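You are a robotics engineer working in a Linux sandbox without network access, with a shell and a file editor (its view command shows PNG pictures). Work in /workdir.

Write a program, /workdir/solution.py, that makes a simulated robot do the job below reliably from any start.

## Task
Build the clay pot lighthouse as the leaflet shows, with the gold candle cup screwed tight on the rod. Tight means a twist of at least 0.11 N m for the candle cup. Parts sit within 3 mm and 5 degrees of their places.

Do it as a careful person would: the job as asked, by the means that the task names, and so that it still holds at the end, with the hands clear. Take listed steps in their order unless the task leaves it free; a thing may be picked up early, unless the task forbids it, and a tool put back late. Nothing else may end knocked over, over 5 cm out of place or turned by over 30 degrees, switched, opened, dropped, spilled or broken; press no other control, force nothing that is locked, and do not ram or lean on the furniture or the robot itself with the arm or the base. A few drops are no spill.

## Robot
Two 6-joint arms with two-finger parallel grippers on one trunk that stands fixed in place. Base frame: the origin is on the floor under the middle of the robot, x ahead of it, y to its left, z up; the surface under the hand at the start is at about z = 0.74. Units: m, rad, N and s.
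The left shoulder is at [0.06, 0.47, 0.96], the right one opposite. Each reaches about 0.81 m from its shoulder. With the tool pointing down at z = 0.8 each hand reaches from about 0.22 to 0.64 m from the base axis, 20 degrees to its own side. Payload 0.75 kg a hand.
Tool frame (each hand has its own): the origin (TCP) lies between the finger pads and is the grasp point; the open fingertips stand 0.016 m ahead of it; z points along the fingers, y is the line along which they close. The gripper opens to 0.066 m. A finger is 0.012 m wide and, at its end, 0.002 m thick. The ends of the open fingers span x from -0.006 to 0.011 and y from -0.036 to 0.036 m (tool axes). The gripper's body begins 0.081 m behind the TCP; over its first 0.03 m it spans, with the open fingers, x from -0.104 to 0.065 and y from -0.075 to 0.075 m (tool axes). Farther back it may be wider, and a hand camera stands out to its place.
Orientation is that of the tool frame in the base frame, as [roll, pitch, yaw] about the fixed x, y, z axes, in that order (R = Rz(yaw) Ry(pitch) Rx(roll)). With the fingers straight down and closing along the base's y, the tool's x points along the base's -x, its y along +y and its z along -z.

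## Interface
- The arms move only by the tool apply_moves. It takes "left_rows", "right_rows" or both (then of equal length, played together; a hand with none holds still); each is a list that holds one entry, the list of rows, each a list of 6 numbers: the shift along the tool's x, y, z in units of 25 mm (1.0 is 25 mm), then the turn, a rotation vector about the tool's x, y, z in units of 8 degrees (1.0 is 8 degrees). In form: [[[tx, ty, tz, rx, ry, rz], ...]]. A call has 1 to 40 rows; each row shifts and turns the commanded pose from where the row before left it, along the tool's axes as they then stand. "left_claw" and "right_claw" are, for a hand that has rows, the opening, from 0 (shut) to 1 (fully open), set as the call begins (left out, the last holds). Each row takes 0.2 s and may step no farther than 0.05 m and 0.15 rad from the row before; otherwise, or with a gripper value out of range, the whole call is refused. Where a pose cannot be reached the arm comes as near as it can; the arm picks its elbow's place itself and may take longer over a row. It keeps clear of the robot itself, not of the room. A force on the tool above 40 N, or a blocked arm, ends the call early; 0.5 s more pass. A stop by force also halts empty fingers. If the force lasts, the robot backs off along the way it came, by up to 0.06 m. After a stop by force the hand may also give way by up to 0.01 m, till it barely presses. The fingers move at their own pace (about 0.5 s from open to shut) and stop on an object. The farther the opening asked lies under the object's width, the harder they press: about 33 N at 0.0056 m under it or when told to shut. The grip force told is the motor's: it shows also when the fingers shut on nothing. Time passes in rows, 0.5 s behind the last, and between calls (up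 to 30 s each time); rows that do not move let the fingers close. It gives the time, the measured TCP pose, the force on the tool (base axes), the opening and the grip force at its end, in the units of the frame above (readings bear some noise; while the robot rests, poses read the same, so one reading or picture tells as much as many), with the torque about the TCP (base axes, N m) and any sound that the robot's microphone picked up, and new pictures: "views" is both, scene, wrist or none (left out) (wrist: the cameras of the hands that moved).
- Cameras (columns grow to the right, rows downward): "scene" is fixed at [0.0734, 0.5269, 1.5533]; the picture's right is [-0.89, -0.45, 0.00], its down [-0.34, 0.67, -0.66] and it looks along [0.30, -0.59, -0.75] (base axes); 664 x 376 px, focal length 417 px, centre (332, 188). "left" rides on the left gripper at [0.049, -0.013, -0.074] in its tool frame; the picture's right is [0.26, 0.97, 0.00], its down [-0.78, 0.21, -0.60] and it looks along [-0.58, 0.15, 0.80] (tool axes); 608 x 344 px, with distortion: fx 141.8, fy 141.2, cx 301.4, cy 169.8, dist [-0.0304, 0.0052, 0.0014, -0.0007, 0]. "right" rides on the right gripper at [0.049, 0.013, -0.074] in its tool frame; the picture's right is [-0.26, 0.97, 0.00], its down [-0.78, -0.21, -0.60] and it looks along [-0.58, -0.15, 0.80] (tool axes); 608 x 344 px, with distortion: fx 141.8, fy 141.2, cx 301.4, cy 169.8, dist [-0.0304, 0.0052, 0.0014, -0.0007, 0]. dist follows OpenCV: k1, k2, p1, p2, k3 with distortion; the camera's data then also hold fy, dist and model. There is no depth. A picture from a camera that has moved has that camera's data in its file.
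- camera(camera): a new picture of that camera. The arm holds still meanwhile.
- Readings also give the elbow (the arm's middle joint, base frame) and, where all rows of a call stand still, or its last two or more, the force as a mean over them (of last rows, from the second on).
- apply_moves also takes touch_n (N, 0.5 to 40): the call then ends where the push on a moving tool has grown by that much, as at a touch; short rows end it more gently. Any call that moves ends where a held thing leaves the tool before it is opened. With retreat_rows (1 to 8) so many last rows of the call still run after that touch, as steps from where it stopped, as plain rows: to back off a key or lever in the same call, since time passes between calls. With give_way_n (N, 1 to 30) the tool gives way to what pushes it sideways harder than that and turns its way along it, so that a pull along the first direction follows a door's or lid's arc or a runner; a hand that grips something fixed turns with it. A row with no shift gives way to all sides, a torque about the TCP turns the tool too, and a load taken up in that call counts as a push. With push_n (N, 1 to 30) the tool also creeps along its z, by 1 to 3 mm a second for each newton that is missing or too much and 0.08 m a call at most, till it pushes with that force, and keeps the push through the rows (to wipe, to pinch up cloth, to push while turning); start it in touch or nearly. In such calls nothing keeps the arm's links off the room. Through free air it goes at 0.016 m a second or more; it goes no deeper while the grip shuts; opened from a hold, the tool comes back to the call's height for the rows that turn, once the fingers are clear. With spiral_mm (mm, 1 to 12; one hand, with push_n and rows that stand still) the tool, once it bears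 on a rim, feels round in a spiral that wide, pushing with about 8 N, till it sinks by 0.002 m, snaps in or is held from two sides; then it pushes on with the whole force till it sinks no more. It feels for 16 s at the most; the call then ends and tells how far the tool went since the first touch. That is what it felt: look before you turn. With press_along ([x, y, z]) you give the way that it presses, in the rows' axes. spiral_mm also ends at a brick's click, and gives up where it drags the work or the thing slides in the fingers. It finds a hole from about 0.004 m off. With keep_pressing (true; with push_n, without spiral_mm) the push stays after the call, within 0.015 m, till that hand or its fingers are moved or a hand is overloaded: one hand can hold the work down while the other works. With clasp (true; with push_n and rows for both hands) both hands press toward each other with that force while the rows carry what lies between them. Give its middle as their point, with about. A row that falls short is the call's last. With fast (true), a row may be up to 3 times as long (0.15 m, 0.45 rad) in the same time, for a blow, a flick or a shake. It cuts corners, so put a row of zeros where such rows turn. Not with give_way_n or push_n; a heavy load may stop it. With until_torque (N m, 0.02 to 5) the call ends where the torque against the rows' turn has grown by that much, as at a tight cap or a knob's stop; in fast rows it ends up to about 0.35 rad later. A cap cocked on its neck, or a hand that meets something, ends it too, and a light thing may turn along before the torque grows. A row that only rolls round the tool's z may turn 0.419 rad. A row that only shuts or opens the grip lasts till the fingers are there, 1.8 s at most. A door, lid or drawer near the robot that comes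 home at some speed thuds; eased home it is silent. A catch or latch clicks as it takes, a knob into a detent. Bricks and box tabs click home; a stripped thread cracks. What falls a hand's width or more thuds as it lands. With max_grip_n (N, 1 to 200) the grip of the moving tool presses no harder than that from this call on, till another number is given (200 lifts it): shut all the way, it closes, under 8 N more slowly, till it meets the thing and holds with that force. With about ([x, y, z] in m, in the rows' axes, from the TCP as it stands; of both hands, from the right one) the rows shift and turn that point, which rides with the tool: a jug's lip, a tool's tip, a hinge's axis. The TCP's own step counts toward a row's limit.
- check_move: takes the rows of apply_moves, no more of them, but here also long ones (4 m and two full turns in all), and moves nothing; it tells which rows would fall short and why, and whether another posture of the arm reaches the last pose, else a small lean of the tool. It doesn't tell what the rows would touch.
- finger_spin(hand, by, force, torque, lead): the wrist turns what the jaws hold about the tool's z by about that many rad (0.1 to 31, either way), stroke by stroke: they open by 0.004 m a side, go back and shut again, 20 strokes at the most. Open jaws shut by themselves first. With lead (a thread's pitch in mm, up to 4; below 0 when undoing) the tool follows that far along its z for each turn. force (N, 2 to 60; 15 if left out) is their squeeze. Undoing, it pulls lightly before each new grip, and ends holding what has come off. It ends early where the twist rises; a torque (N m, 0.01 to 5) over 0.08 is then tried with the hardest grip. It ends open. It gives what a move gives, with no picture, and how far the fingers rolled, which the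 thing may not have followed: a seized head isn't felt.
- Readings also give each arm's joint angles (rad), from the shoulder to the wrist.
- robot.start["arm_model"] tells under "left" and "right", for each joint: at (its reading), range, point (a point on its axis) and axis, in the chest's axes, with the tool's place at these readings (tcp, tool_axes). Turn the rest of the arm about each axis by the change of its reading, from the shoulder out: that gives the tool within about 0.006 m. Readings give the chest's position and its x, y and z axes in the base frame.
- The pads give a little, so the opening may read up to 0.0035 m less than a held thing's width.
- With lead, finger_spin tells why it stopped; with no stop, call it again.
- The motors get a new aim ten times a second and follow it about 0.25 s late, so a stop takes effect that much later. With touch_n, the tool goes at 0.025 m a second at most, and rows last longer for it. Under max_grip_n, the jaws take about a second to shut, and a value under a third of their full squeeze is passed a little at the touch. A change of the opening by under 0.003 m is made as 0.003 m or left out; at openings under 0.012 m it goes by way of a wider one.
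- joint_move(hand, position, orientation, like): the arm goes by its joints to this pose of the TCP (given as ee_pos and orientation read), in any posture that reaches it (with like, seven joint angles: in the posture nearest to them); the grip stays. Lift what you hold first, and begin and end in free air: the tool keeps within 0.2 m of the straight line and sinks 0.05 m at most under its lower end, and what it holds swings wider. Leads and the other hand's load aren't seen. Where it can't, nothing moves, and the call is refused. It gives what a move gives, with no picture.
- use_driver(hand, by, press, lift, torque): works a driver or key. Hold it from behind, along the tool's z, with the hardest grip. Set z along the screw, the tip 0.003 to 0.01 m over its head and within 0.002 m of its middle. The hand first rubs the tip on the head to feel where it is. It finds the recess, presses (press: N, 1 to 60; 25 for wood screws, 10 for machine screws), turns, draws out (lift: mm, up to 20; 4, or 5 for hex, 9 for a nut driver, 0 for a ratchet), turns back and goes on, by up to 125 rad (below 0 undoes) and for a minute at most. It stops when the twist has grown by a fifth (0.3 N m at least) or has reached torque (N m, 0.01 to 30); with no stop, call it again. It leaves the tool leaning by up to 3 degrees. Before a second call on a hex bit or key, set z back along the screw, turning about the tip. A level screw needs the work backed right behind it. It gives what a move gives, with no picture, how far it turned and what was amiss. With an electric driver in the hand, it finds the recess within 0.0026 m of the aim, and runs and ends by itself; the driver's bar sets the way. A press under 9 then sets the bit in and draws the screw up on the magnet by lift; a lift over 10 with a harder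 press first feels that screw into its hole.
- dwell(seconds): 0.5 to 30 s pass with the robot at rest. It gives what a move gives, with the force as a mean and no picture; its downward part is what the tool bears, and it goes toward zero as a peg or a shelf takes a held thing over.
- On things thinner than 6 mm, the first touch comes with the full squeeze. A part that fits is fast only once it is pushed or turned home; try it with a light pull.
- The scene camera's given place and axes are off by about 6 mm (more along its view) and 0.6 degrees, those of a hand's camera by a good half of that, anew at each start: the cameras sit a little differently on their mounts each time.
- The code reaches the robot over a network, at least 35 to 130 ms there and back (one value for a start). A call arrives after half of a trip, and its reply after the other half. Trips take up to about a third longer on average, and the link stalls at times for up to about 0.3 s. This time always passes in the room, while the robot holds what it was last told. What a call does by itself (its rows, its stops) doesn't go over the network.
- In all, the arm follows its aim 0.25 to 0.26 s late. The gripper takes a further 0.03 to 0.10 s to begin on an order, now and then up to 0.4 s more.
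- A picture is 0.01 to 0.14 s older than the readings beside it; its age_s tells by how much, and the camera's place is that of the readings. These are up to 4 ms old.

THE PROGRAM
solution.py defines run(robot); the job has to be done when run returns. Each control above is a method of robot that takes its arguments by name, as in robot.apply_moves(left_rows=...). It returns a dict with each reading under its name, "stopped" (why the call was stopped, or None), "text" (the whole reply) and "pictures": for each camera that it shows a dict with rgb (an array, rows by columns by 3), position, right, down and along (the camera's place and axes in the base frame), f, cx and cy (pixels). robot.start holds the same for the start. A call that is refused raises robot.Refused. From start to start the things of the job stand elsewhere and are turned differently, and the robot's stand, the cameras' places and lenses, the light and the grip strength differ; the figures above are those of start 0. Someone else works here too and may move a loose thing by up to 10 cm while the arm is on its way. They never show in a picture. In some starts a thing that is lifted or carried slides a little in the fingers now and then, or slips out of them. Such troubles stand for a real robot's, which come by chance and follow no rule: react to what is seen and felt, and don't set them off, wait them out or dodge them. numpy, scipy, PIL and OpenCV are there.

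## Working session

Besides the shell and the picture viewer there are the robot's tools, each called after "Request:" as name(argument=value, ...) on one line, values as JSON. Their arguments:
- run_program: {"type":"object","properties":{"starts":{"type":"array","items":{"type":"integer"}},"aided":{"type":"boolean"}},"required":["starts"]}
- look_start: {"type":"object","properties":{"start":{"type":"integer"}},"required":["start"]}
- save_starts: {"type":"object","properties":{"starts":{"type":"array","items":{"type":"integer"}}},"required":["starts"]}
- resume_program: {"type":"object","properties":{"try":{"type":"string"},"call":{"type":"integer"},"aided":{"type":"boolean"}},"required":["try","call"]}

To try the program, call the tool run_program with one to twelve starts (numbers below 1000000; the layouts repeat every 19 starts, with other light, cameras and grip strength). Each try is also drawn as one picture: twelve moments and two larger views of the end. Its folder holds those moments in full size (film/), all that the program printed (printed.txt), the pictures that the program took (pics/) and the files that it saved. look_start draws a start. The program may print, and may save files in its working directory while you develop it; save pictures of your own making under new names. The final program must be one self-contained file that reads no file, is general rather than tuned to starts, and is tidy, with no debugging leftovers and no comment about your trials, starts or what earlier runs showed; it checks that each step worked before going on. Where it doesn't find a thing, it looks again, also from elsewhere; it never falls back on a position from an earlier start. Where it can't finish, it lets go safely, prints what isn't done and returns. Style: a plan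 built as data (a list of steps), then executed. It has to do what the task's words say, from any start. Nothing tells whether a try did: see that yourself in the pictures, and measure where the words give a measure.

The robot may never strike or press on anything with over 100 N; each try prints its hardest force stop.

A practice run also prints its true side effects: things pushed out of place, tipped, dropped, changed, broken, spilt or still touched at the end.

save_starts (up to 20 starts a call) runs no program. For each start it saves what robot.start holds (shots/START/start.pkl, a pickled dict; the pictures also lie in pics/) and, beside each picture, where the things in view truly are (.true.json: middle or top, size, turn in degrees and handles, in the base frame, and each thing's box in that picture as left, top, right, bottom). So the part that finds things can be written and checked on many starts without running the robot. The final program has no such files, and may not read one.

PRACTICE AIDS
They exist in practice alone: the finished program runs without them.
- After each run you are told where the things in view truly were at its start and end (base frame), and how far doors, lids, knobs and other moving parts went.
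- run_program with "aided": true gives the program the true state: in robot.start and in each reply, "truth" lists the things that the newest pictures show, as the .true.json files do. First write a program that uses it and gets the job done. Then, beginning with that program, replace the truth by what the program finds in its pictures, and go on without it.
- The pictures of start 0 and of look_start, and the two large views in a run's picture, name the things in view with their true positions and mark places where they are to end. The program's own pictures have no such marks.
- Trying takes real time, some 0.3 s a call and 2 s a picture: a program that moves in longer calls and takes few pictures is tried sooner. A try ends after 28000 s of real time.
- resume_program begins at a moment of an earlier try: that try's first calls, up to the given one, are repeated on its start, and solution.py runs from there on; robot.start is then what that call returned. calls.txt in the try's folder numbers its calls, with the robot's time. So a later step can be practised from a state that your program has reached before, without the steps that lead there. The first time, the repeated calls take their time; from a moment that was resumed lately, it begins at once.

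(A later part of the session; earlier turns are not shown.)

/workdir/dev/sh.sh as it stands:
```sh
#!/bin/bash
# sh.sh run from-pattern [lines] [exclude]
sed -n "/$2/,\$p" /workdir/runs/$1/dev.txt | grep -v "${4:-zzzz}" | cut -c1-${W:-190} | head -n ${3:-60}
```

Request:
run_program(starts=[0,1,5,6,8,9,10,11,12,13,14,15], aided=true)

```text
start 0: the program ran to its end; ended at 989 s after 730 calls; force stops 0; side effects: none; picture: runs/024_start0/film.png
truly, at the start (base frame, m): lighthouse base middle [0.48, -0.008, 0.83], turned -90.0 degrees; large red pot middle [0.46, 0.223, 0.777], turned -122.0 degrees; medium white pot middle [0.347, -0.324, 0.764], turned -108.0 degrees; small blue pot middle [0.595, 0.239, 0.769], turned -84.0 degrees; gallery saucer middle [0.563, -0.274, 0.754], turned 21.0 degrees; battery candle middle [0.361, -0.005, 0.765], turned 52.0 degrees; lantern tube middle [0.361, 0.087, 0.779], turned 3.0 degrees; lighthouse roof middle [0.443, -0.208, 0.77], turned 10.0 degrees; candle cup middle [0.441, 0.329, 0.751], turned -174.0 degrees; lighthouse project board middle [0.56, -0.008, 0.744], turned -90.0 degrees
truly, at the end (base frame, m): lighthouse base middle [0.413, -0.096, 0.83], turned -104.0 degrees; large red pot middle [0.413, -0.097, 0.797], turned 108.0 degrees; medium white pot middle [0.414, -0.096, 0.841], turned -102.0 degrees; small blue pot middle [0.412, -0.097, 0.877], turned -163.0 degrees; gallery saucer middle [0.412, -0.097, 0.903], turned 32.0 degrees; lantern tube middle [0.413, -0.097, 0.931], turned -9.0 degrees; lighthouse roof middle [0.413, -0.096, 0.976], turned 25.0 degrees; teal t-shirt middle [0.528, -0.539, 0.772], its own corners (two of the hem, then the upper outer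 ends) [[0.503, -0.566, 0.741], [0.513, -0.507, 0.741], [0.498, -0.448, 0.741], [0.572, -0.583, 0.741]], the middle of its top edge [0.543, -0.515, 0.801], 19% lying open
!! put the tube over the candle: stopped in row 7 (right hand): the held thing left the tool; the commanded pose is now the measured one @615
!! put the roof on the tube: stopped in row 9 (right hand): the held thing left the tool; the commanded pose is now the measured one @672
The lighthouse is built.

start 1: the program ran to its end; ended at 977 s after 707 calls; force stops 0; side effects: none; picture: runs/024_start1/film.png
truly, at the start (base frame, m): lighthouse base middle [0.476, 0.017, 0.83], turned -71.0 degrees; large red pot middle [0.509, 0.165, 0.777], turned 144.0 degrees; medium white pot middle [0.364, 0.152, 0.773], turned 1.0 degrees; small blue pot middle [0.431, -0.106, 0.769], turned -24.0 degrees; gallery saucer middle [0.472, -0.364, 0.746], turned 171.0 degrees; battery candle middle [0.542, -0.267, 0.765], turned 84.0 degrees; lantern tube middle [0.313, 0.263, 0.777], turned 11.0 degrees; lighthouse roof middle [0.468, -0.187, 0.77], turned -5.0 degrees; candle cup middle [0.466, 0.345, 0.751], turned 17.0 degrees; lighthouse project board middle [0.51, -0.008, 0.744], turned -90.0 degrees; lighthouse leaflet middle [0.684, -0.008, 0.882], turned -90.0 degrees
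truly, at the end (base frame, m): lighthouse base middle [0.331, -0.028, 0.83], turned -96.0 degrees; large red pot middle [0.331, -0.028, 0.797], turned 134.0 degrees; medium white pot middle [0.331, -0.028, 0.841], turned -20.0 degrees; small blue pot middle [0.331, -0.027, 0.877], turned -22.0 degrees; gallery saucer middle [0.331, -0.027, 0.903], turned -152.0 degrees; lantern tube middle [0.331, -0.028, 0.931], turned -124.0 degrees; lighthouse roof middle [0.331, -0.027, 0.976], turned 18.0 degrees; teal t-shirt middle [0.478, -0.538, 0.772], its own corners (two of the hem, then the upper outer ends) [[0.453, -0.566, 0.741], [0.464, -0.507, 0.741], [0.448, -0.448, 0.741], [0.523, -0.583, 0.741]], the middle of its top edge [0.493, -0.515, 0.801], 19% lying open
!! put on the red pot: stopped in row 6 (left hand): the held thing left the tool; the commanded pose is now the measured one @69
The lighthouse is built.

start 5: the program ran to its end; ended at 871 s after 632 calls; force stops 0; side effects: none; picture: runs/024_start5/film.png
truly, at the start (base frame, m): lighthouse base middle [0.385, -0.057, 0.83], turned -87.0 degrees; large red pot middle [0.285, 0.317, 0.768], turned -167.0 degrees; medium white pot middle [0.375, -0.177, 0.773], turned 115.0 degrees; small blue pot middle [0.481, 0.321, 0.76], turned 173.0 degrees; gallery saucer middle [0.473, -0.307, 0.755], turned 9.0 degrees; battery candle middle [0.272, -0.228, 0.765], turned -103.0 degrees; lantern tube middle [0.46, 0.174, 0.779], turned 62.0 degrees; lighthouse roof middle [0.487, -0.181, 0.77], turned -111.0 degrees; candle cup middle [0.325, 0.125, 0.76], turned -50.0 degrees; lighthouse project board middle [0.465, -0.052, 0.744], turned -87.0 degrees; lighthouse leaflet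 middle [0.638, -0.041, 0.882], turned -87.0 degrees; teal t-shirt middle [0.428, -0.538, 0.772], its own corners (two of the hem, then the upper outer ends) [[0.403, -0.566, 0.741], [0.414, -0.507, 0.741], [0.398, -0.448, 0.741], [0.473, -0.583, 0.741]], the middle of its top edge [0.443, -0.515, 0.801], 19% lying open
truly, at the end (base frame, m): lighthouse base middle [0.384, -0.065, 0.83], turned -96.0 degrees; large red pot middle [0.384, -0.066, 0.797], turned -112.0 degrees; medium white pot middle [0.384, -0.066, 0.841], turned 117.0 degrees; small blue pot middle [0.383, -0.065, 0.877], turned -166.0 degrees; gallery saucer middle [0.384, -0.065, 0.903], turned 30.0 degrees; lantern tube middle [0.385, -0.065, 0.931], turned 88.0 degrees; lighthouse roof middle [0.386, -0.065, 0.976], turned -94.0 degrees; teal t-shirt middle [0.428, -0.538, 0.772], its own corners (two of the hem, then the upper outer ends) [[0.403, -0.566, 0.741], [0.414, -0.507, 0.741], [0.398, -0.448, 0.741], [0.473, -0.583, 0.741]], the middle of its top edge [0.443, -0.515, 0.801], 19% lying open; lighthouse project board middle [0.465, -0.052, 0.744], turned -87.0 degrees
The lighthouse is built.

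start 6: the program ran to its end; ended at 991 s after 729 calls; force stops 0; side effects: none; picture: runs/024_start6/film.png
truly, at the start (base frame, m): lighthouse base middle [0.48, -0.058, 0.83], turned -90.0 degrees; large red pot middle [0.565, 0.217, 0.774], turned -12.0 degrees; medium white pot middle [0.507, -0.189, 0.773], turned -36.0 degrees; small blue pot middle [0.483, 0.068, 0.769], turned 124.0 degrees; gallery saucer middle [0.497, -0.316, 0.755], turned -164.0 degrees; battery candle middle [0.369, -0.272, 0.765], turned -172.0 degrees; lantern tube middle [0.351, 0.274, 0.77], turned -43.0 degrees; lighthouse roof middle [0.412, -0.415, 0.761], turned -79.0 degrees; candle cup middle [0.568, 0.122, 0.76], turned -19.0 degrees; lighthouse project board middle [0.56, -0.058, 0.744], turned -90.0 degrees; lighthouse leaflet middle [0.734, -0.058, 0.882], turned -90.0 degrees
truly, at the end (base frame, m): lighthouse base middle [0.352, -0.067, 0.83], turned -115.0 degrees; large red pot middle [0.351, -0.067, 0.797], turned -118.0 degrees; medium white pot middle [0.352, -0.067, 0.841], turned -49.0 degrees; small blue pot middle [0.352, -0.067, 0.877], turned 75.0 degrees; gallery saucer middle [0.352, -0.067, 0.903], turned -162.0 degrees; lantern tube middle [0.352, -0.068, 0.931], turned 19.0 degrees; lighthouse roof middle [0.352, -0.068, 0.976], turned -33.0 degrees; teal t-shirt middle [0.528, -0.589, 0.772], its own corners (two of the hem, then the upper outer ends) [[0.503, -0.616, 0.741], [0.513, -0.557, 0.741], [0.498, -0.498, 0.741], [0.572, -0.633, 0.741]], the middle of its top edge [0.543, -0.565, 0.801], 19% lying open
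!! put the candle in the cup: the candle does not sit at its place @578
The lighthouse is built.

start 8: the program ran to its end; ended at 999 s after 686 calls; force stops 0; side effects: none; picture: runs/024_start8/film.png
truly, at the start (base frame, m): lighthouse base middle [0.49, -0.039, 0.83], turned -93.0 degrees; large red pot middle [0.44, 0.096, 0.777], turned 152.0 degrees; medium white pot middle [0.443, -0.192, 0.773], turned -71.0 degrees; small blue pot middle [0.365, -0.094, 0.769], turned -105.0 degrees; gallery saucer middle [0.575, -0.196, 0.755], turned 86.0 degrees; battery candle middle [0.505, -0.399, 0.756], turned -18.0 degrees; lantern tube middle [0.594, 0.089, 0.779], turned -139.0 degrees; lighthouse roof middle [0.377, -0.382, 0.761], turned -31.0 degrees; candle cup middle [0.404, 0.271, 0.751], turned 65.0 degrees; lighthouse project board middle [0.57, -0.043, 0.744], turned -93.0 degrees; lighthouse leaflet middle [0.744, -0.052, 0.882], turned -93.0 degrees
truly, at the end (base frame, m): lighthouse base middle [0.364, -0.058, 0.83], turned -98.0 degrees; large red pot middle [0.364, -0.059, 0.797], turned 178.0 degrees; medium white pot middle [0.364, -0.058, 0.841], turned -63.0 degrees; small blue pot middle [0.364, -0.058, 0.877], turned -112.0 degrees; gallery saucer middle [0.363, -0.058, 0.903], turned 98.0 degrees; lantern tube middle [0.364, -0.058, 0.931], turned -164.0 degrees; lighthouse roof middle [0.364, -0.058, 0.976], turned 7.0 degrees; teal t-shirt middle [0.528, -0.588, 0.772], its own corners (two of the hem, then the upper outer ends) [[0.503, -0.616, 0.741], [0.514, -0.557, 0.741], [0.498, -0.498, 0.741], [0.573, -0.633, 0.741]], the middle of its top edge [0.543, -0.565, 0.801], 19% lying open
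The lighthouse is built.

start 9: the program ran to its end; ended at 1023 s after 758 calls; force stops 0; side effects: none; picture: runs/024_start9/film.png
truly, at the start (base frame, m): lighthouse base middle [0.483, -0.103, 0.83], turned -36.0 degrees; large red pot middle [0.409, 0.202, 0.777], turned 79.0 degrees; medium white pot middle [0.321, -0.22, 0.773], turned 38.0 degrees; small blue pot middle [0.342, 0.062, 0.769], turned -151.0 degrees; gallery saucer middle [0.436, -0.284, 0.755], turned 176.0 degrees; battery candle middle [0.313, -0.054, 0.765], turned 79.0 degrees; lantern tube middle [0.35, -0.128, 0.779], turned -23.0 degrees; lighthouse roof middle [0.512, -0.294, 0.77], turned 177.0 degrees; candle cup middle [0.377, 0.329, 0.751], turned 56.0 degrees; lighthouse project board middle [0.519, -0.058, 0.744], turned -93.0 degrees; lighthouse leaflet middle [0.693, -0.067, 0.882], turned -93.0 degrees; teal t-shirt middle [0.478, -0.539, 0.772], its own corners (two of the hem, then the upper outer ends) [[0.453, -0.566, 0.741], [0.463, -0.507, 0.741], [0.448, -0.448, 0.741], [0.522, -0.583, 0.741]], the middle of its top edge [0.493, -0.515, 0.801], 19% lying open
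truly, at the end (base frame, m): lighthouse base middle [0.459, -0.128, 0.83], turned -54.0 degrees; large red pot middle [0.459, -0.128, 0.797], turned 89.0 degrees; medium white pot middle [0.46, -0.127, 0.841], turned 24.0 degrees; small blue pot middle [0.46, -0.127, 0.877], turned 174.0 degrees; gallery saucer middle [0.46, -0.126, 0.903], turned 179.0 degrees; lantern tube middle [0.46, -0.127, 0.931], turned -32.0 degrees; lighthouse roof middle [0.46, -0.126, 0.976], turned -163.0 degrees; teal t-shirt middle [0.478, -0.539, 0.772], its own corners (two of the hem, then the upper outer ends) [[0.453, -0.566, 0.741], [0.463, -0.507, 0.741], [0.448, -0.448, 0.741], [0.522, -0.583, 0.741]], the middle of its top edge [0.493, -0.515, 0.801], 19% lying open
The lighthouse is built.

start 10: the program ran to its end; ended at 941 s after 709 calls; force stops 0; side effects: none; picture: runs/024_start10/film.png
truly, at the start (base frame, m): lighthouse base middle [0.478, -0.094, 0.83], turned 81.0 degrees; large red pot middle [0.343, 0.103, 0.777], turned -90.0 degrees; medium white pot middle [0.323, -0.209, 0.773], turned -174.0 degrees; small blue pot middle [0.494, 0.041, 0.769], turned -35.0 degrees; gallery saucer middle [0.436, -0.475, 0.746], turned -125.0 degrees; battery candle middle [0.319, -0.058, 0.765], turned -83.0 degrees; lantern tube middle [0.435, 0.129, 0.779], turned 169.0 degrees; lighthouse roof middle [0.497, -0.277, 0.77], turned 92.0 degrees; candle cup middle [0.361, -0.128, 0.76], turned 44.0 degrees; lighthouse project board middle [0.514, -0.1, 0.744], turned -86.0 degrees; lighthouse leaflet middle [0.688, -0.089, 0.882], turned -86.0 degrees; teal t-shirt middle [0.478, -0.688, 0.772], its own corners (two of the hem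, then the upper outer ends) [[0.453, -0.716, 0.741], [0.464, -0.657, 0.741], [0.448, -0.598, 0.741], [0.523, -0.733, 0.741]], the middle of its top edge [0.493, -0.665, 0.801], 19% lying open
truly, at the end (base frame, m): lighthouse base middle [0.462, -0.133, 0.83], turned 72.0 degrees; large red pot middle [0.461, -0.133, 0.797], turned -74.0 degrees; medium white pot middle [0.462, -0.131, 0.841], turned 171.0 degrees; small blue pot middle [0.463, -0.131, 0.877], turned -5.0 degrees; gallery saucer middle [0.462, -0.131, 0.903], turned -91.0 degrees; lantern tube middle [0.463, -0.131, 0.931], turned 180.0 degrees; lighthouse roof middle [0.463, -0.131, 0.976], turned 110.0 degrees; lighthouse project board middle [0.515, -0.1, 0.744], turned -86.0 degrees; teal t-shirt middle [0.478, -0.688, 0.772], its own corners (two of the hem, then the upper outer ends) [[0.453, -0.716, 0.741], [0.464, -0.657, 0.741], [0.448, -0.598, 0.741], [0.523, -0.733, 0.741]], the middle of its top edge [0.493, -0.665, 0.801], 19% lying open
The lighthouse is built.

start 11: the program ran to its end; ended at 940 s after 689 calls; force stops 0; side effects: none; picture: runs/024_start11/film.png
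truly, at the start (base frame, m): lighthouse base middle [0.452, 0.026, 0.83], turned -93.0 degrees; large red pot middle [0.384, 0.254, 0.777], turned -96.0 degrees; medium white pot middle [0.338, -0.105, 0.773], turned 12.0 degrees; small blue pot middle [0.456, 0.147, 0.769], turned -54.0 degrees; gallery saucer middle [0.484, -0.253, 0.752], turned 22.0 degrees; battery candle middle [0.372, -0.219, 0.765], turned 132.0 degrees; lantern tube middle [0.411, 0.401, 0.77], turned 163.0 degrees; lighthouse roof middle [0.546, -0.109, 0.77], turned 168.0 degrees; candle cup middle [0.593, 0.347, 0.751], turned -127.0 degrees; lighthouse project board middle [0.532, 0.021, 0.744], turned -93.0 degrees
truly, at the end (base frame, m): lighthouse base middle [0.35, 0.075, 0.83], turned -119.0 degrees; large red pot middle [0.35, 0.074, 0.797], turned -156.0 degrees; medium white pot middle [0.349, 0.075, 0.841], turned -49.0 degrees; small blue pot middle [0.35, 0.076, 0.877], turned -90.0 degrees; gallery saucer middle [0.35, 0.075, 0.903], turned 105.0 degrees; lantern tube middle [0.35, 0.075, 0.931], turned 121.0 degrees; lighthouse roof middle [0.35, 0.075, 0.976], turned -166.0 degrees; teal t-shirt middle [0.478, -0.488, 0.772], its own corners (two of the hem, then the upper outer ends) [[0.453, -0.516, 0.741], [0.464, -0.457, 0.741], [0.448, -0.398, 0.741], [0.523, -0.533, 0.741]], the middle of its top edge [0.493, -0.465, 0.801], 19% lying open
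The lighthouse is built.

start 12: the program ran to its end; ended at 1102 s after 802 calls; force stops 0; side effects: none; picture: runs/024_start12/film.png
truly, at the start (base frame, m): lighthouse base middle [0.451, -0.085, 0.83], turned -95.0 degrees; large red pot middle [0.566, 0.15, 0.775], turned 102.0 degrees; medium white pot middle [0.371, -0.258, 0.773], turned -88.0 degrees; small blue pot middle [0.355, 0.232, 0.76], turned -141.0 degrees; gallery saucer middle [0.529, -0.38, 0.755], turned 29.0 degrees; battery candle middle [0.363, -0.368, 0.765], turned -165.0 degrees; lantern tube middle [0.47, 0.214, 0.77], turned 46.0 degrees; lighthouse roof middle [0.538, -0.282, 0.77], turned 23.0 degrees; candle cup middle [0.337, 0.096, 0.76], turned 21.0 degrees; lighthouse project board middle [0.527, -0.124, 0.744], turned -88.0 degrees; lighthouse leaflet middle [0.701, -0.119, 0.882], turned -88.0 degrees; teal t-shirt middle [0.478, -0.639, 0.772], its own corners (two of the hem, then the upper outer ends) [[0.453, -0.666, 0.741], [0.463, -0.607, 0.741], [0.448, -0.548, 0.741], [0.522, -0.683, 0.741]], the middle of its top edge [0.493, -0.615, 0.801], 19% lying open
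truly, at the end (base frame, m): lighthouse base middle [0.372, -0.074, 0.83], turned -106.0 degrees; large red pot middle [0.371, -0.075, 0.797], turned 8.0 degrees; medium white pot middle [0.371, -0.074, 0.841], turned -88.0 degrees; small blue pot middle [0.371, -0.075, 0.877], turned -110.0 degrees; gallery saucer middle [0.371, -0.074, 0.903], turned 50.0 degrees; lantern tube middle [0.372, -0.075, 0.931], turned 68.0 degrees; lighthouse roof middle [0.372, -0.074, 0.976], turned 53.0 degrees; teal t-shirt middle [0.478, -0.639, 0.772], its own corners (two of the hem, then the upper outer ends) [[0.453, -0.666, 0.741], [0.463, -0.607, 0.741], [0.448, -0.548, 0.741], [0.522, -0.683, 0.741]], the middle of its top edge [0.493, -0.615, 0.801], 19% lying open; lighthouse project board middle [0.527, -0.124, 0.744], turned -88.0 degrees
!! put the candle in the cup: the candle does not sit at its place @612
The lighthouse is built.

start 13: the program ran to its end; ended at 976 s after 713 calls; force stops 0; side effects: none; picture: runs/024_start13/film.png
truly, at the start (base frame, m): lighthouse base middle [0.446, 0.025, 0.83], turned -94.0 degrees; large red pot middle [0.475, 0.277, 0.777], turned 10.0 degrees; medium white pot middle [0.328, -0.1, 0.773], turned -118.0 degrees; small blue pot middle [0.375, 0.155, 0.769], turned -94.0 degrees; gallery saucer middle [0.474, -0.253, 0.752], turned 17.0 degrees; battery candle middle [0.31, -0.198, 0.765], turned 155.0 degrees; lantern tube middle [0.466, 0.159, 0.779], turned 88.0 degrees; lighthouse roof middle [0.506, -0.105, 0.77], turned -94.0 degrees; candle cup middle [0.568, 0.184, 0.76], turned -7.0 degrees; lighthouse project board middle [0.525, 0.019, 0.744], turned -94.0 degrees;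 lighthouse leaflet middle [0.699, 0.006, 0.882], turned -94.0 degrees
truly, at the end (base frame, m): lighthouse base middle [0.328, 0.051, 0.83], turned -132.0 degrees; large red pot middle [0.327, 0.051, 0.797], turned -32.0 degrees; medium white pot middle [0.327, 0.051, 0.841], turned -145.0 degrees; small blue pot middle [0.327, 0.052, 0.877], turned -136.0 degrees; gallery saucer middle [0.327, 0.052, 0.903], turned 107.0 degrees; lantern tube middle [0.328, 0.052, 0.931], turned 67.0 degrees; lighthouse roof middle [0.328, 0.053, 0.976], turned -79.0 degrees; teal t-shirt middle [0.478, -0.539, 0.772], its own corners (two of the hem, then the upper outer ends) [[0.453, -0.566, 0.741], [0.463, -0.507, 0.741], [0.448, -0.448, 0.741], [0.522, -0.583, 0.741]], the middle of its top edge [0.493, -0.515, 0.801], 19% lying open
The lighthouse is built.

start 14: the program ran to its end; ended at 1136 s after 721 calls; force stops 0; side effects: none; picture: runs/024_start14/film.png
truly, at the start (base frame, m): lighthouse base middle [0.48, -0.008, 0.83], turned -90.0 degrees; large red pot middle [0.574, -0.129, 0.777], turned 101.0 degrees; medium white pot middle [0.444, -0.138, 0.773], turned 130.0 degrees; small blue pot middle [0.456, 0.308, 0.76], turned 42.0 degrees; gallery saucer middle [0.532, -0.362, 0.746], turned -128.0 degrees; battery candle middle [0.442, -0.233, 0.765], turned -90.0 degrees; lantern tube middle [0.515, 0.123, 0.779], turned 149.0 degrees; lighthouse roof middle [0.356, -0.32, 0.761], turned 120.0 degrees; candle cup middle [0.303, 0.266, 0.751], turned -6.0 degrees; lighthouse project board middle [0.56, -0.008, 0.744], turned -90.0 degrees
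truly, at the end (base frame, m): lighthouse base middle [0.356, 0.063, 0.83], turned -123.0 degrees; large red pot middle [0.355, 0.062, 0.797], turned 105.0 degrees; medium white pot middle [0.356, 0.062, 0.841], turned 76.0 degrees; small blue pot middle [0.355, 0.062, 0.877], turned -15.0 degrees; gallery saucer middle [0.355, 0.063, 0.903], turned -57.0 degrees; lantern tube middle [0.356, 0.063, 0.931], turned 133.0 degrees; lighthouse roof middle [0.35, -0.306, 0.761], turned 118.0 degrees; teal t-shirt middle [0.528, -0.539, 0.772], its own corners (two of the hem, then the upper outer ends) [[0.503, -0.566, 0.741], [0.513, -0.507, 0.741], [0.498, -0.448, 0.741], [0.572, -0.583, 0.741]], the middle of its top edge [0.543, -0.515, 0.801], 19% lying open
!! put the roof on the tube: stopped in row 6 (right hand): the held thing left the tool; the commanded pose is now the measured one @629
!! put the roof on the tube: the roof could not be taken up @659
!! put the roof on the tube: the roof could not be taken up @687
!! put the roof on the tube: the roof could not be taken up @715
Not done: put the roof on the tube; draw the hands back

start 15: the program ran to its end; ended at 1105 s after 785 calls; force stops 0; side effects: none; picture: runs/024_start15/film.png
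truly, at the start (base frame, m): lighthouse base middle [0.487, -0.128, 0.83], turned -89.0 degrees; large red pot middle [0.491, 0.119, 0.777], turned -89.0 degrees; medium white pot middle [0.47, -0.261, 0.773], turned -19.0 degrees; small blue pot middle [0.358, -0.035, 0.769], turned -174.0 degrees; gallery saucer middle [0.589, -0.355, 0.755], turned 30.0 degrees; battery candle middle [0.431, -0.399, 0.763], turned 103.0 degrees; lantern tube middle [0.386, 0.048, 0.779], turned 156.0 degrees; lighthouse roof middle [0.595, -0.255, 0.77], turned 14.0 degrees; candle cup middle [0.41, 0.143, 0.756], turned -21.0 degrees; lighthouse project board middle [0.567, -0.127, 0.744], turned -89.0 degrees; teal t-shirt middle [0.528, -0.639, 0.772], its own corners (two of the hem, then the upper outer ends) [[0.503, -0.666, 0.741], [0.513, -0.607, 0.741], [0.498, -0.548, 0.741], [0.572, -0.683, 0.741]], the middle of its top edge [0.543, -0.615, 0.801], 19% lying open; lighthouse leaflet middle [0.74, -0.124, 0.882], turned -89.0 degrees
truly, at the end (base frame, m): lighthouse base middle [0.482, -0.14, 0.83], turned -119.0 degrees; large red pot middle [0.481, -0.141, 0.797], turned 177.0 degrees; medium white pot middle [0.481, -0.141, 0.841], turned -38.0 degrees; small blue pot middle [0.481, -0.141, 0.877], turned 138.0 degrees; gallery saucer middle [0.481, -0.14, 0.903], turned 21.0 degrees; lantern tube middle [0.482, -0.14, 0.931], turned 139.0 degrees; lighthouse roof middle [0.482, -0.139, 0.976], turned 29.0 degrees; teal t-shirt middle [0.528, -0.639, 0.772], its own corners (two of the hem, then the upper outer ends) [[0.503, -0.666, 0.741], [0.513, -0.607, 0.741], [0.498, -0.548, 0.741], [0.572, -0.683, 0.741]], the middle of its top edge [0.543, -0.615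, 0.801], 19% lying open; lighthouse project board middle [0.567, -0.127, 0.744], turned -89.0 degrees
The lighthouse is built.
```

```bash
cd /workdir; ls -l --time-style=full-iso runs/024_start*/dev.txt | cut -c42-60,76- | tr '\n' ' '; echo; for r in runs/024_*; do echo $r $(grep "^== \|dip" $r/dev.txt | awk '/^==/{printf " |%s:",$2} /dip/{printf "%s",substr($2,1,1)}'); done; for r in runs/024_*; do grep "truth" $r/dev.txt | tail -1 | cut -d'|' -f1; done;  W=200 dev/sh.sh 024_start14 "== 10" 50
```

```text
 03:03:35.260868697_start0/dev.txt  03:03:09.505810027_start1/dev.txt  03:03:31.916868556_start10/dev.txt  03:01:46.020267944_start11/dev.txt  03:06:48.734783072_start12/dev.txt  03:03:05.075332228_start13/dev.txt  03:04:35.926403500_start14/dev.txt  03:08:03.457481418_start15/dev.txt  03:00:48.813650646_start5/dev.txt  03:02:42.371232359_start6/dev.txt  03:04:56.439125072_start8/dev.txt  03:05:46.553528446_start9/dev.txt 
runs/024_start0 |0: |1:T |2:TF |3:TF |4:FTF |5:TT |6:TT |7: |8:TF |9: |9:TT |10: |10:T |11:
runs/024_start1 |0: |1:F |2: |2:TF |3:FTT |4:TF |5:TT |6:TT |7: |8:TT |9:TT |10:T |11:
runs/024_start10 |0: |1:T |2:TT |3:TT |4:TF |5:TT |6:TT |7: |8:TT |9:TT |10:T |11:
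runs/024_start11 |0: |1:T |2:TT |3:TT |4:TT |5:TF |6:TT |7: |8:TT |9:TT |10:T |11:
runs/024_start12 |0: |1:T |2:TF |3:TT |4:TT |5:TT |6:TT |7: |8:FTF |8:FFFTF |9:TT |10:T |11:
runs/024_start13 |0: |1:T |2:TT |3:TT |4:TT |5:TT |6:TTT |7: |8:FTT |9:TT |10:T |11:
runs/024_start14 |0: |1:T |2:TF |3:TT |4:TT |5:TT |6:TT |7: |8:TT |9:TT |10: |10: |10: |10:
runs/024_start15 |0: |2:TTF |3:TF |4:TT |5:TT |6:FTT |7: |8:TT |9:TT |10:T |11:
runs/024_start5 |0: |2:TF |3:TT |4:TT |5:TT |6:TT |7: |8:TF |9:TT |10:T |11:
runs/024_start6 |0: |1:T |2:FTF |3:TF |4:TT |5:TT |6:TT |7: |8:TT |8:TT |9:TT |10:T |11:
runs/024_start8 |0: |1:FF |2:TF |3:TT |4:TT |5:TT |6:TT |7: |8:TT |9:TT |10:T |11:
runs/024_start9 |0: |1:F |2:TTF |3:TF |4:TT |5:TT |6:TTT |7: |8:TF |9:TT |10:T |11:
  truth red[0.0 -1.0]z20t0 white[1.0 0.0]z68t0 blue[-1.0 -1.0]z108t0 saucer[-1.0 -1.0]z148t0 cup[0.0 0.0]z152t0 candle[0.0 -1.0]z169t0 tube[0.0 -1.0]z152t0 roof[0.0 0.0]z206t0 
  truth red[0.0 0.0]z20t0 white[0.0 0.0]z68t0 blue[0.0 1.0]z108t0 saucer[0.0 1.0]z148t0 cup[0.0 0.0]z152t0 candle[0.0 0.0]z169t0 tube[0.0 0.0]z152t0 roof[0.0 1.0]z206t0 
  truth red[-1.0 0.0]z20t0 white[0.0 2.0]z68t0 blue[1.0 2.0]z108t0 saucer[0.0 2.0]z148t0 cup[0.0 0.0]z152t0 candle[0.0 0.0]z169t0 tube[1.0 2.0]z152t0 roof[1.0 2.0]z206t0 
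  truth red[0.0 -1.0]z20t0 white[-1.0 0.0]z68t0 blue[0.0 1.0]z108t0 saucer[0.0 0.0]z148t0 cup[0.0 0.0]z152t0 candle[0.0 0.0]z169t0 tube[0.0 0.0]z152t0 roof[0.0 0.0]z206t0 
  truth red[-1.0 -1.0]z20t0 white[-1.0 0.0]z68t0 blue[-1.0 -1.0]z108t0 saucer[-1.0 0.0]z148t0 cup[0.0 0.0]z152t0 candle[0.0 0.0]z169t0 tube[0.0 -1.0]z152t0 roof[0.0 0.0]z206t0 
  truth red[-1.0 0.0]z20t0 white[-1.0 0.0]z68t0 blue[-1.0 1.0]z108t0 saucer[-1.0 1.0]z148t0 cup[0.0 0.0]z152t0 candle[0.0 1.0]z169t0 tube[0.0 1.0]z152t0 roof[0.0 2.0]z206t0 
  truth red[-1.0 -1.0]z20t0 white[0.0 -1.0]z68t0 blue[-1.0 -1.0]z108t0 saucer[-1.0 0.0]z148t0 cup[0.0 0.0]z152t0 candle[0.0 -1.0]z169t0 tube[0.0 0.0]z152t0 
  truth red[-1.0 -1.0]z20t0 white[-1.0 -1.0]z68t0 blue[-1.0 -1.0]z108t0 saucer[-1.0 0.0]z148t0 cup[0.0 0.0]z152t0 candle[0.0 0.0]z169t0 tube[0.0 0.0]z152t0 roof[0.0 1.0]z206t0 
  truth red[0.0 -1.0]z20t0 white[0.0 -1.0]z68t0 blue[-1.0 0.0]z108t0 saucer[0.0 0.0]z148t0 cup[0.0 0.0]z152t0 candle[0.0 0.0]z169t0 tube[1.0 0.0]z152t0 roof[2.0 0.0]z206t0 
  truth red[-1.0 0.0]z20t0 white[0.0 0.0]z68t0 blue[0.0 0.0]z108t0 saucer[0.0 0.0]z148t0 cup[0.0 0.0]z152t0 candle[0.0 0.0]z169t0 tube[0.0 -1.0]z152t0 roof[0.0 -1.0]z206t0 
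  truth red[0.0 -1.0]z20t0 white[0.0 0.0]z68t0 blue[0.0 0.0]z108t0 saucer[-1.0 0.0]z148t0 cup[0.0 0.0]z152t0 candle[0.0 -1.0]z169t0 tube[0.0 0.0]z152t0 roof[0.0 0.0]z206t0 
  truth red[0.0 0.0]z20t0 white[1.0 1.0]z68t0 blue[1.0 1.0]z108t0 saucer[1.0 2.0]z148t0 cup[0.0 0.0]z152t0 candle[0.0 0.0]z169t0 tube[1.0 1.0]z152t0 roof[1.0 2.0]z206t0 
== 10 put the roof on the tube @607 t=849.4
  pick roof right lean 25 turn -115 score 1.61 @607
   look 612 approach r:roo+0.89
    trim 2x [3.8 3.2 2.2] -> [0.0 0.7 1.4]
   look 616 pick r:roo+0.92
    trim 5x [0.6 1.4 0.1] -> [0.6 1.1 0.7]
   look 623 pick r:roo+0.93
    trim 2x [0.6 0.9 0.5] -> [0.7 0.8 0.5]
   look 628 check_hold r:roo+0.98
      roof vs base est [-0.8 -380.9 2.4] true [-1.0 -382.0 2.0] tilt 2.5/0 inhand [15.7 0.1 42.2] [-22.0 0.2 -52.9] w 0.0161
   # 629 apply_moves {'stopped': 'stopped in row 6 (right hand): the held thing left the tool; the commanded pose is now the measured one', 'stopped in row 6 (right hand)': 'the held thing left the to
!! put the roof on the tube: stopped in row 6 (right hand): the held thing left the tool; the commanded pose is now the measured one @629
Could not put the roof on the tube: stopped in row 6 (right hand): the held thing left the tool; the commanded pose is now the measured one
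   look 635 recover l:red+1.00 l:bas+0.91
== 10 put the roof on the tube @635 t=891.7
  pick roof right lean 25 turn -115 score 1.61 @635
   look 638 approach r:roo+0.97
  pick roof right lean 25 turn 90 score 1.68 @638
   look 641 approach r:roo+1.00 r:red+1.00 r:bas+0.97 r:whi+0.97 r:blu+1.00 r:sau+0.97 r:tub+0.97
  pick roof right lean 25 turn -115 score 1.61 @641
   look 644 approach r:roo+0.91
  pick roof right lean 25 turn 90 score 1.68 @644
   look 647 approach r:roo+1.00 r:red+1.00 r:bas+0.92 r:whi+0.97 r:blu+0.95 r:sau+0.92 r:tub+0.97
  pick roof right lean 25 turn -115 score 1.61 @647
   look 650 approach r:roo+0.93
  pick roof right lean 25 turn 90 score 1.68 @650
   look 653 approach r:roo+1.00 r:red+1.00 r:bas+0.95 r:whi+0.93 r:blu+0.97 r:sau+0.96 r:tub+0.97
  pick roof right lean 25 turn -115 score 1.61 @653
   look 656 approach r:roo+0.97
  pick roof right lean 25 turn 90 score 1.68 @656
   look 659 approach r:roo+1.00 r:red+1.00 r:bas+0.86 r:whi+1.00 r:blu+0.97 r:sau+0.94 r:tub+0.97
!! put the roof on the tube: the roof could not be taken up @659
Could not put the roof on the tube: the roof could not be taken up
== 10 put the roof on the tube @663 t=968.3
  pick roof right lean 25 turn -115 score 1.61 @663
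   look 666 approach r:roo+0.98
  pick roof right lean 25 turn 90 score 1.68 @666
   look 669 approach r:roo+1.00 r:red+1.00 r:bas+0.97 r:whi+0.96 r:blu+0.95 r:sau+1.00 r:tub+0.94
  pick roof right lean 25 turn -115 score 1.61 @669
   look 672 approach r:roo+0.93
  pick roof right lean 25 turn 90 score 1.68 @672
   look 675 approach r:roo+1.00 r:red+1.00 r:bas+1.00 r:whi+0.97 r:blu+1.00 r:sau+0.89 r:tub+0.97
  pick roof right lean 25 turn -115 score 1.61 @675
   look 678 approach r:roo+0.95
  pick roof right lean 25 turn 90 score 1.68 @678
   look 681 approach r:roo+1.00 r:red+1.00 r:bas+0.95 r:whi+1.00 r:blu+1.00 r:sau+0.94 r:tub+0.97
  pick roof right lean 25 turn -115 score 1.61 @681
   look 684 approach r:roo+0.94
  pick roof right lean 25 turn 90 score 1.68 @684
   look 687 approach r:roo+1.00 r:red+1.00 r:bas+1.00 r:whi+1.00 r:blu+1.00 r:sau+1.00 r:tub+0.97
```

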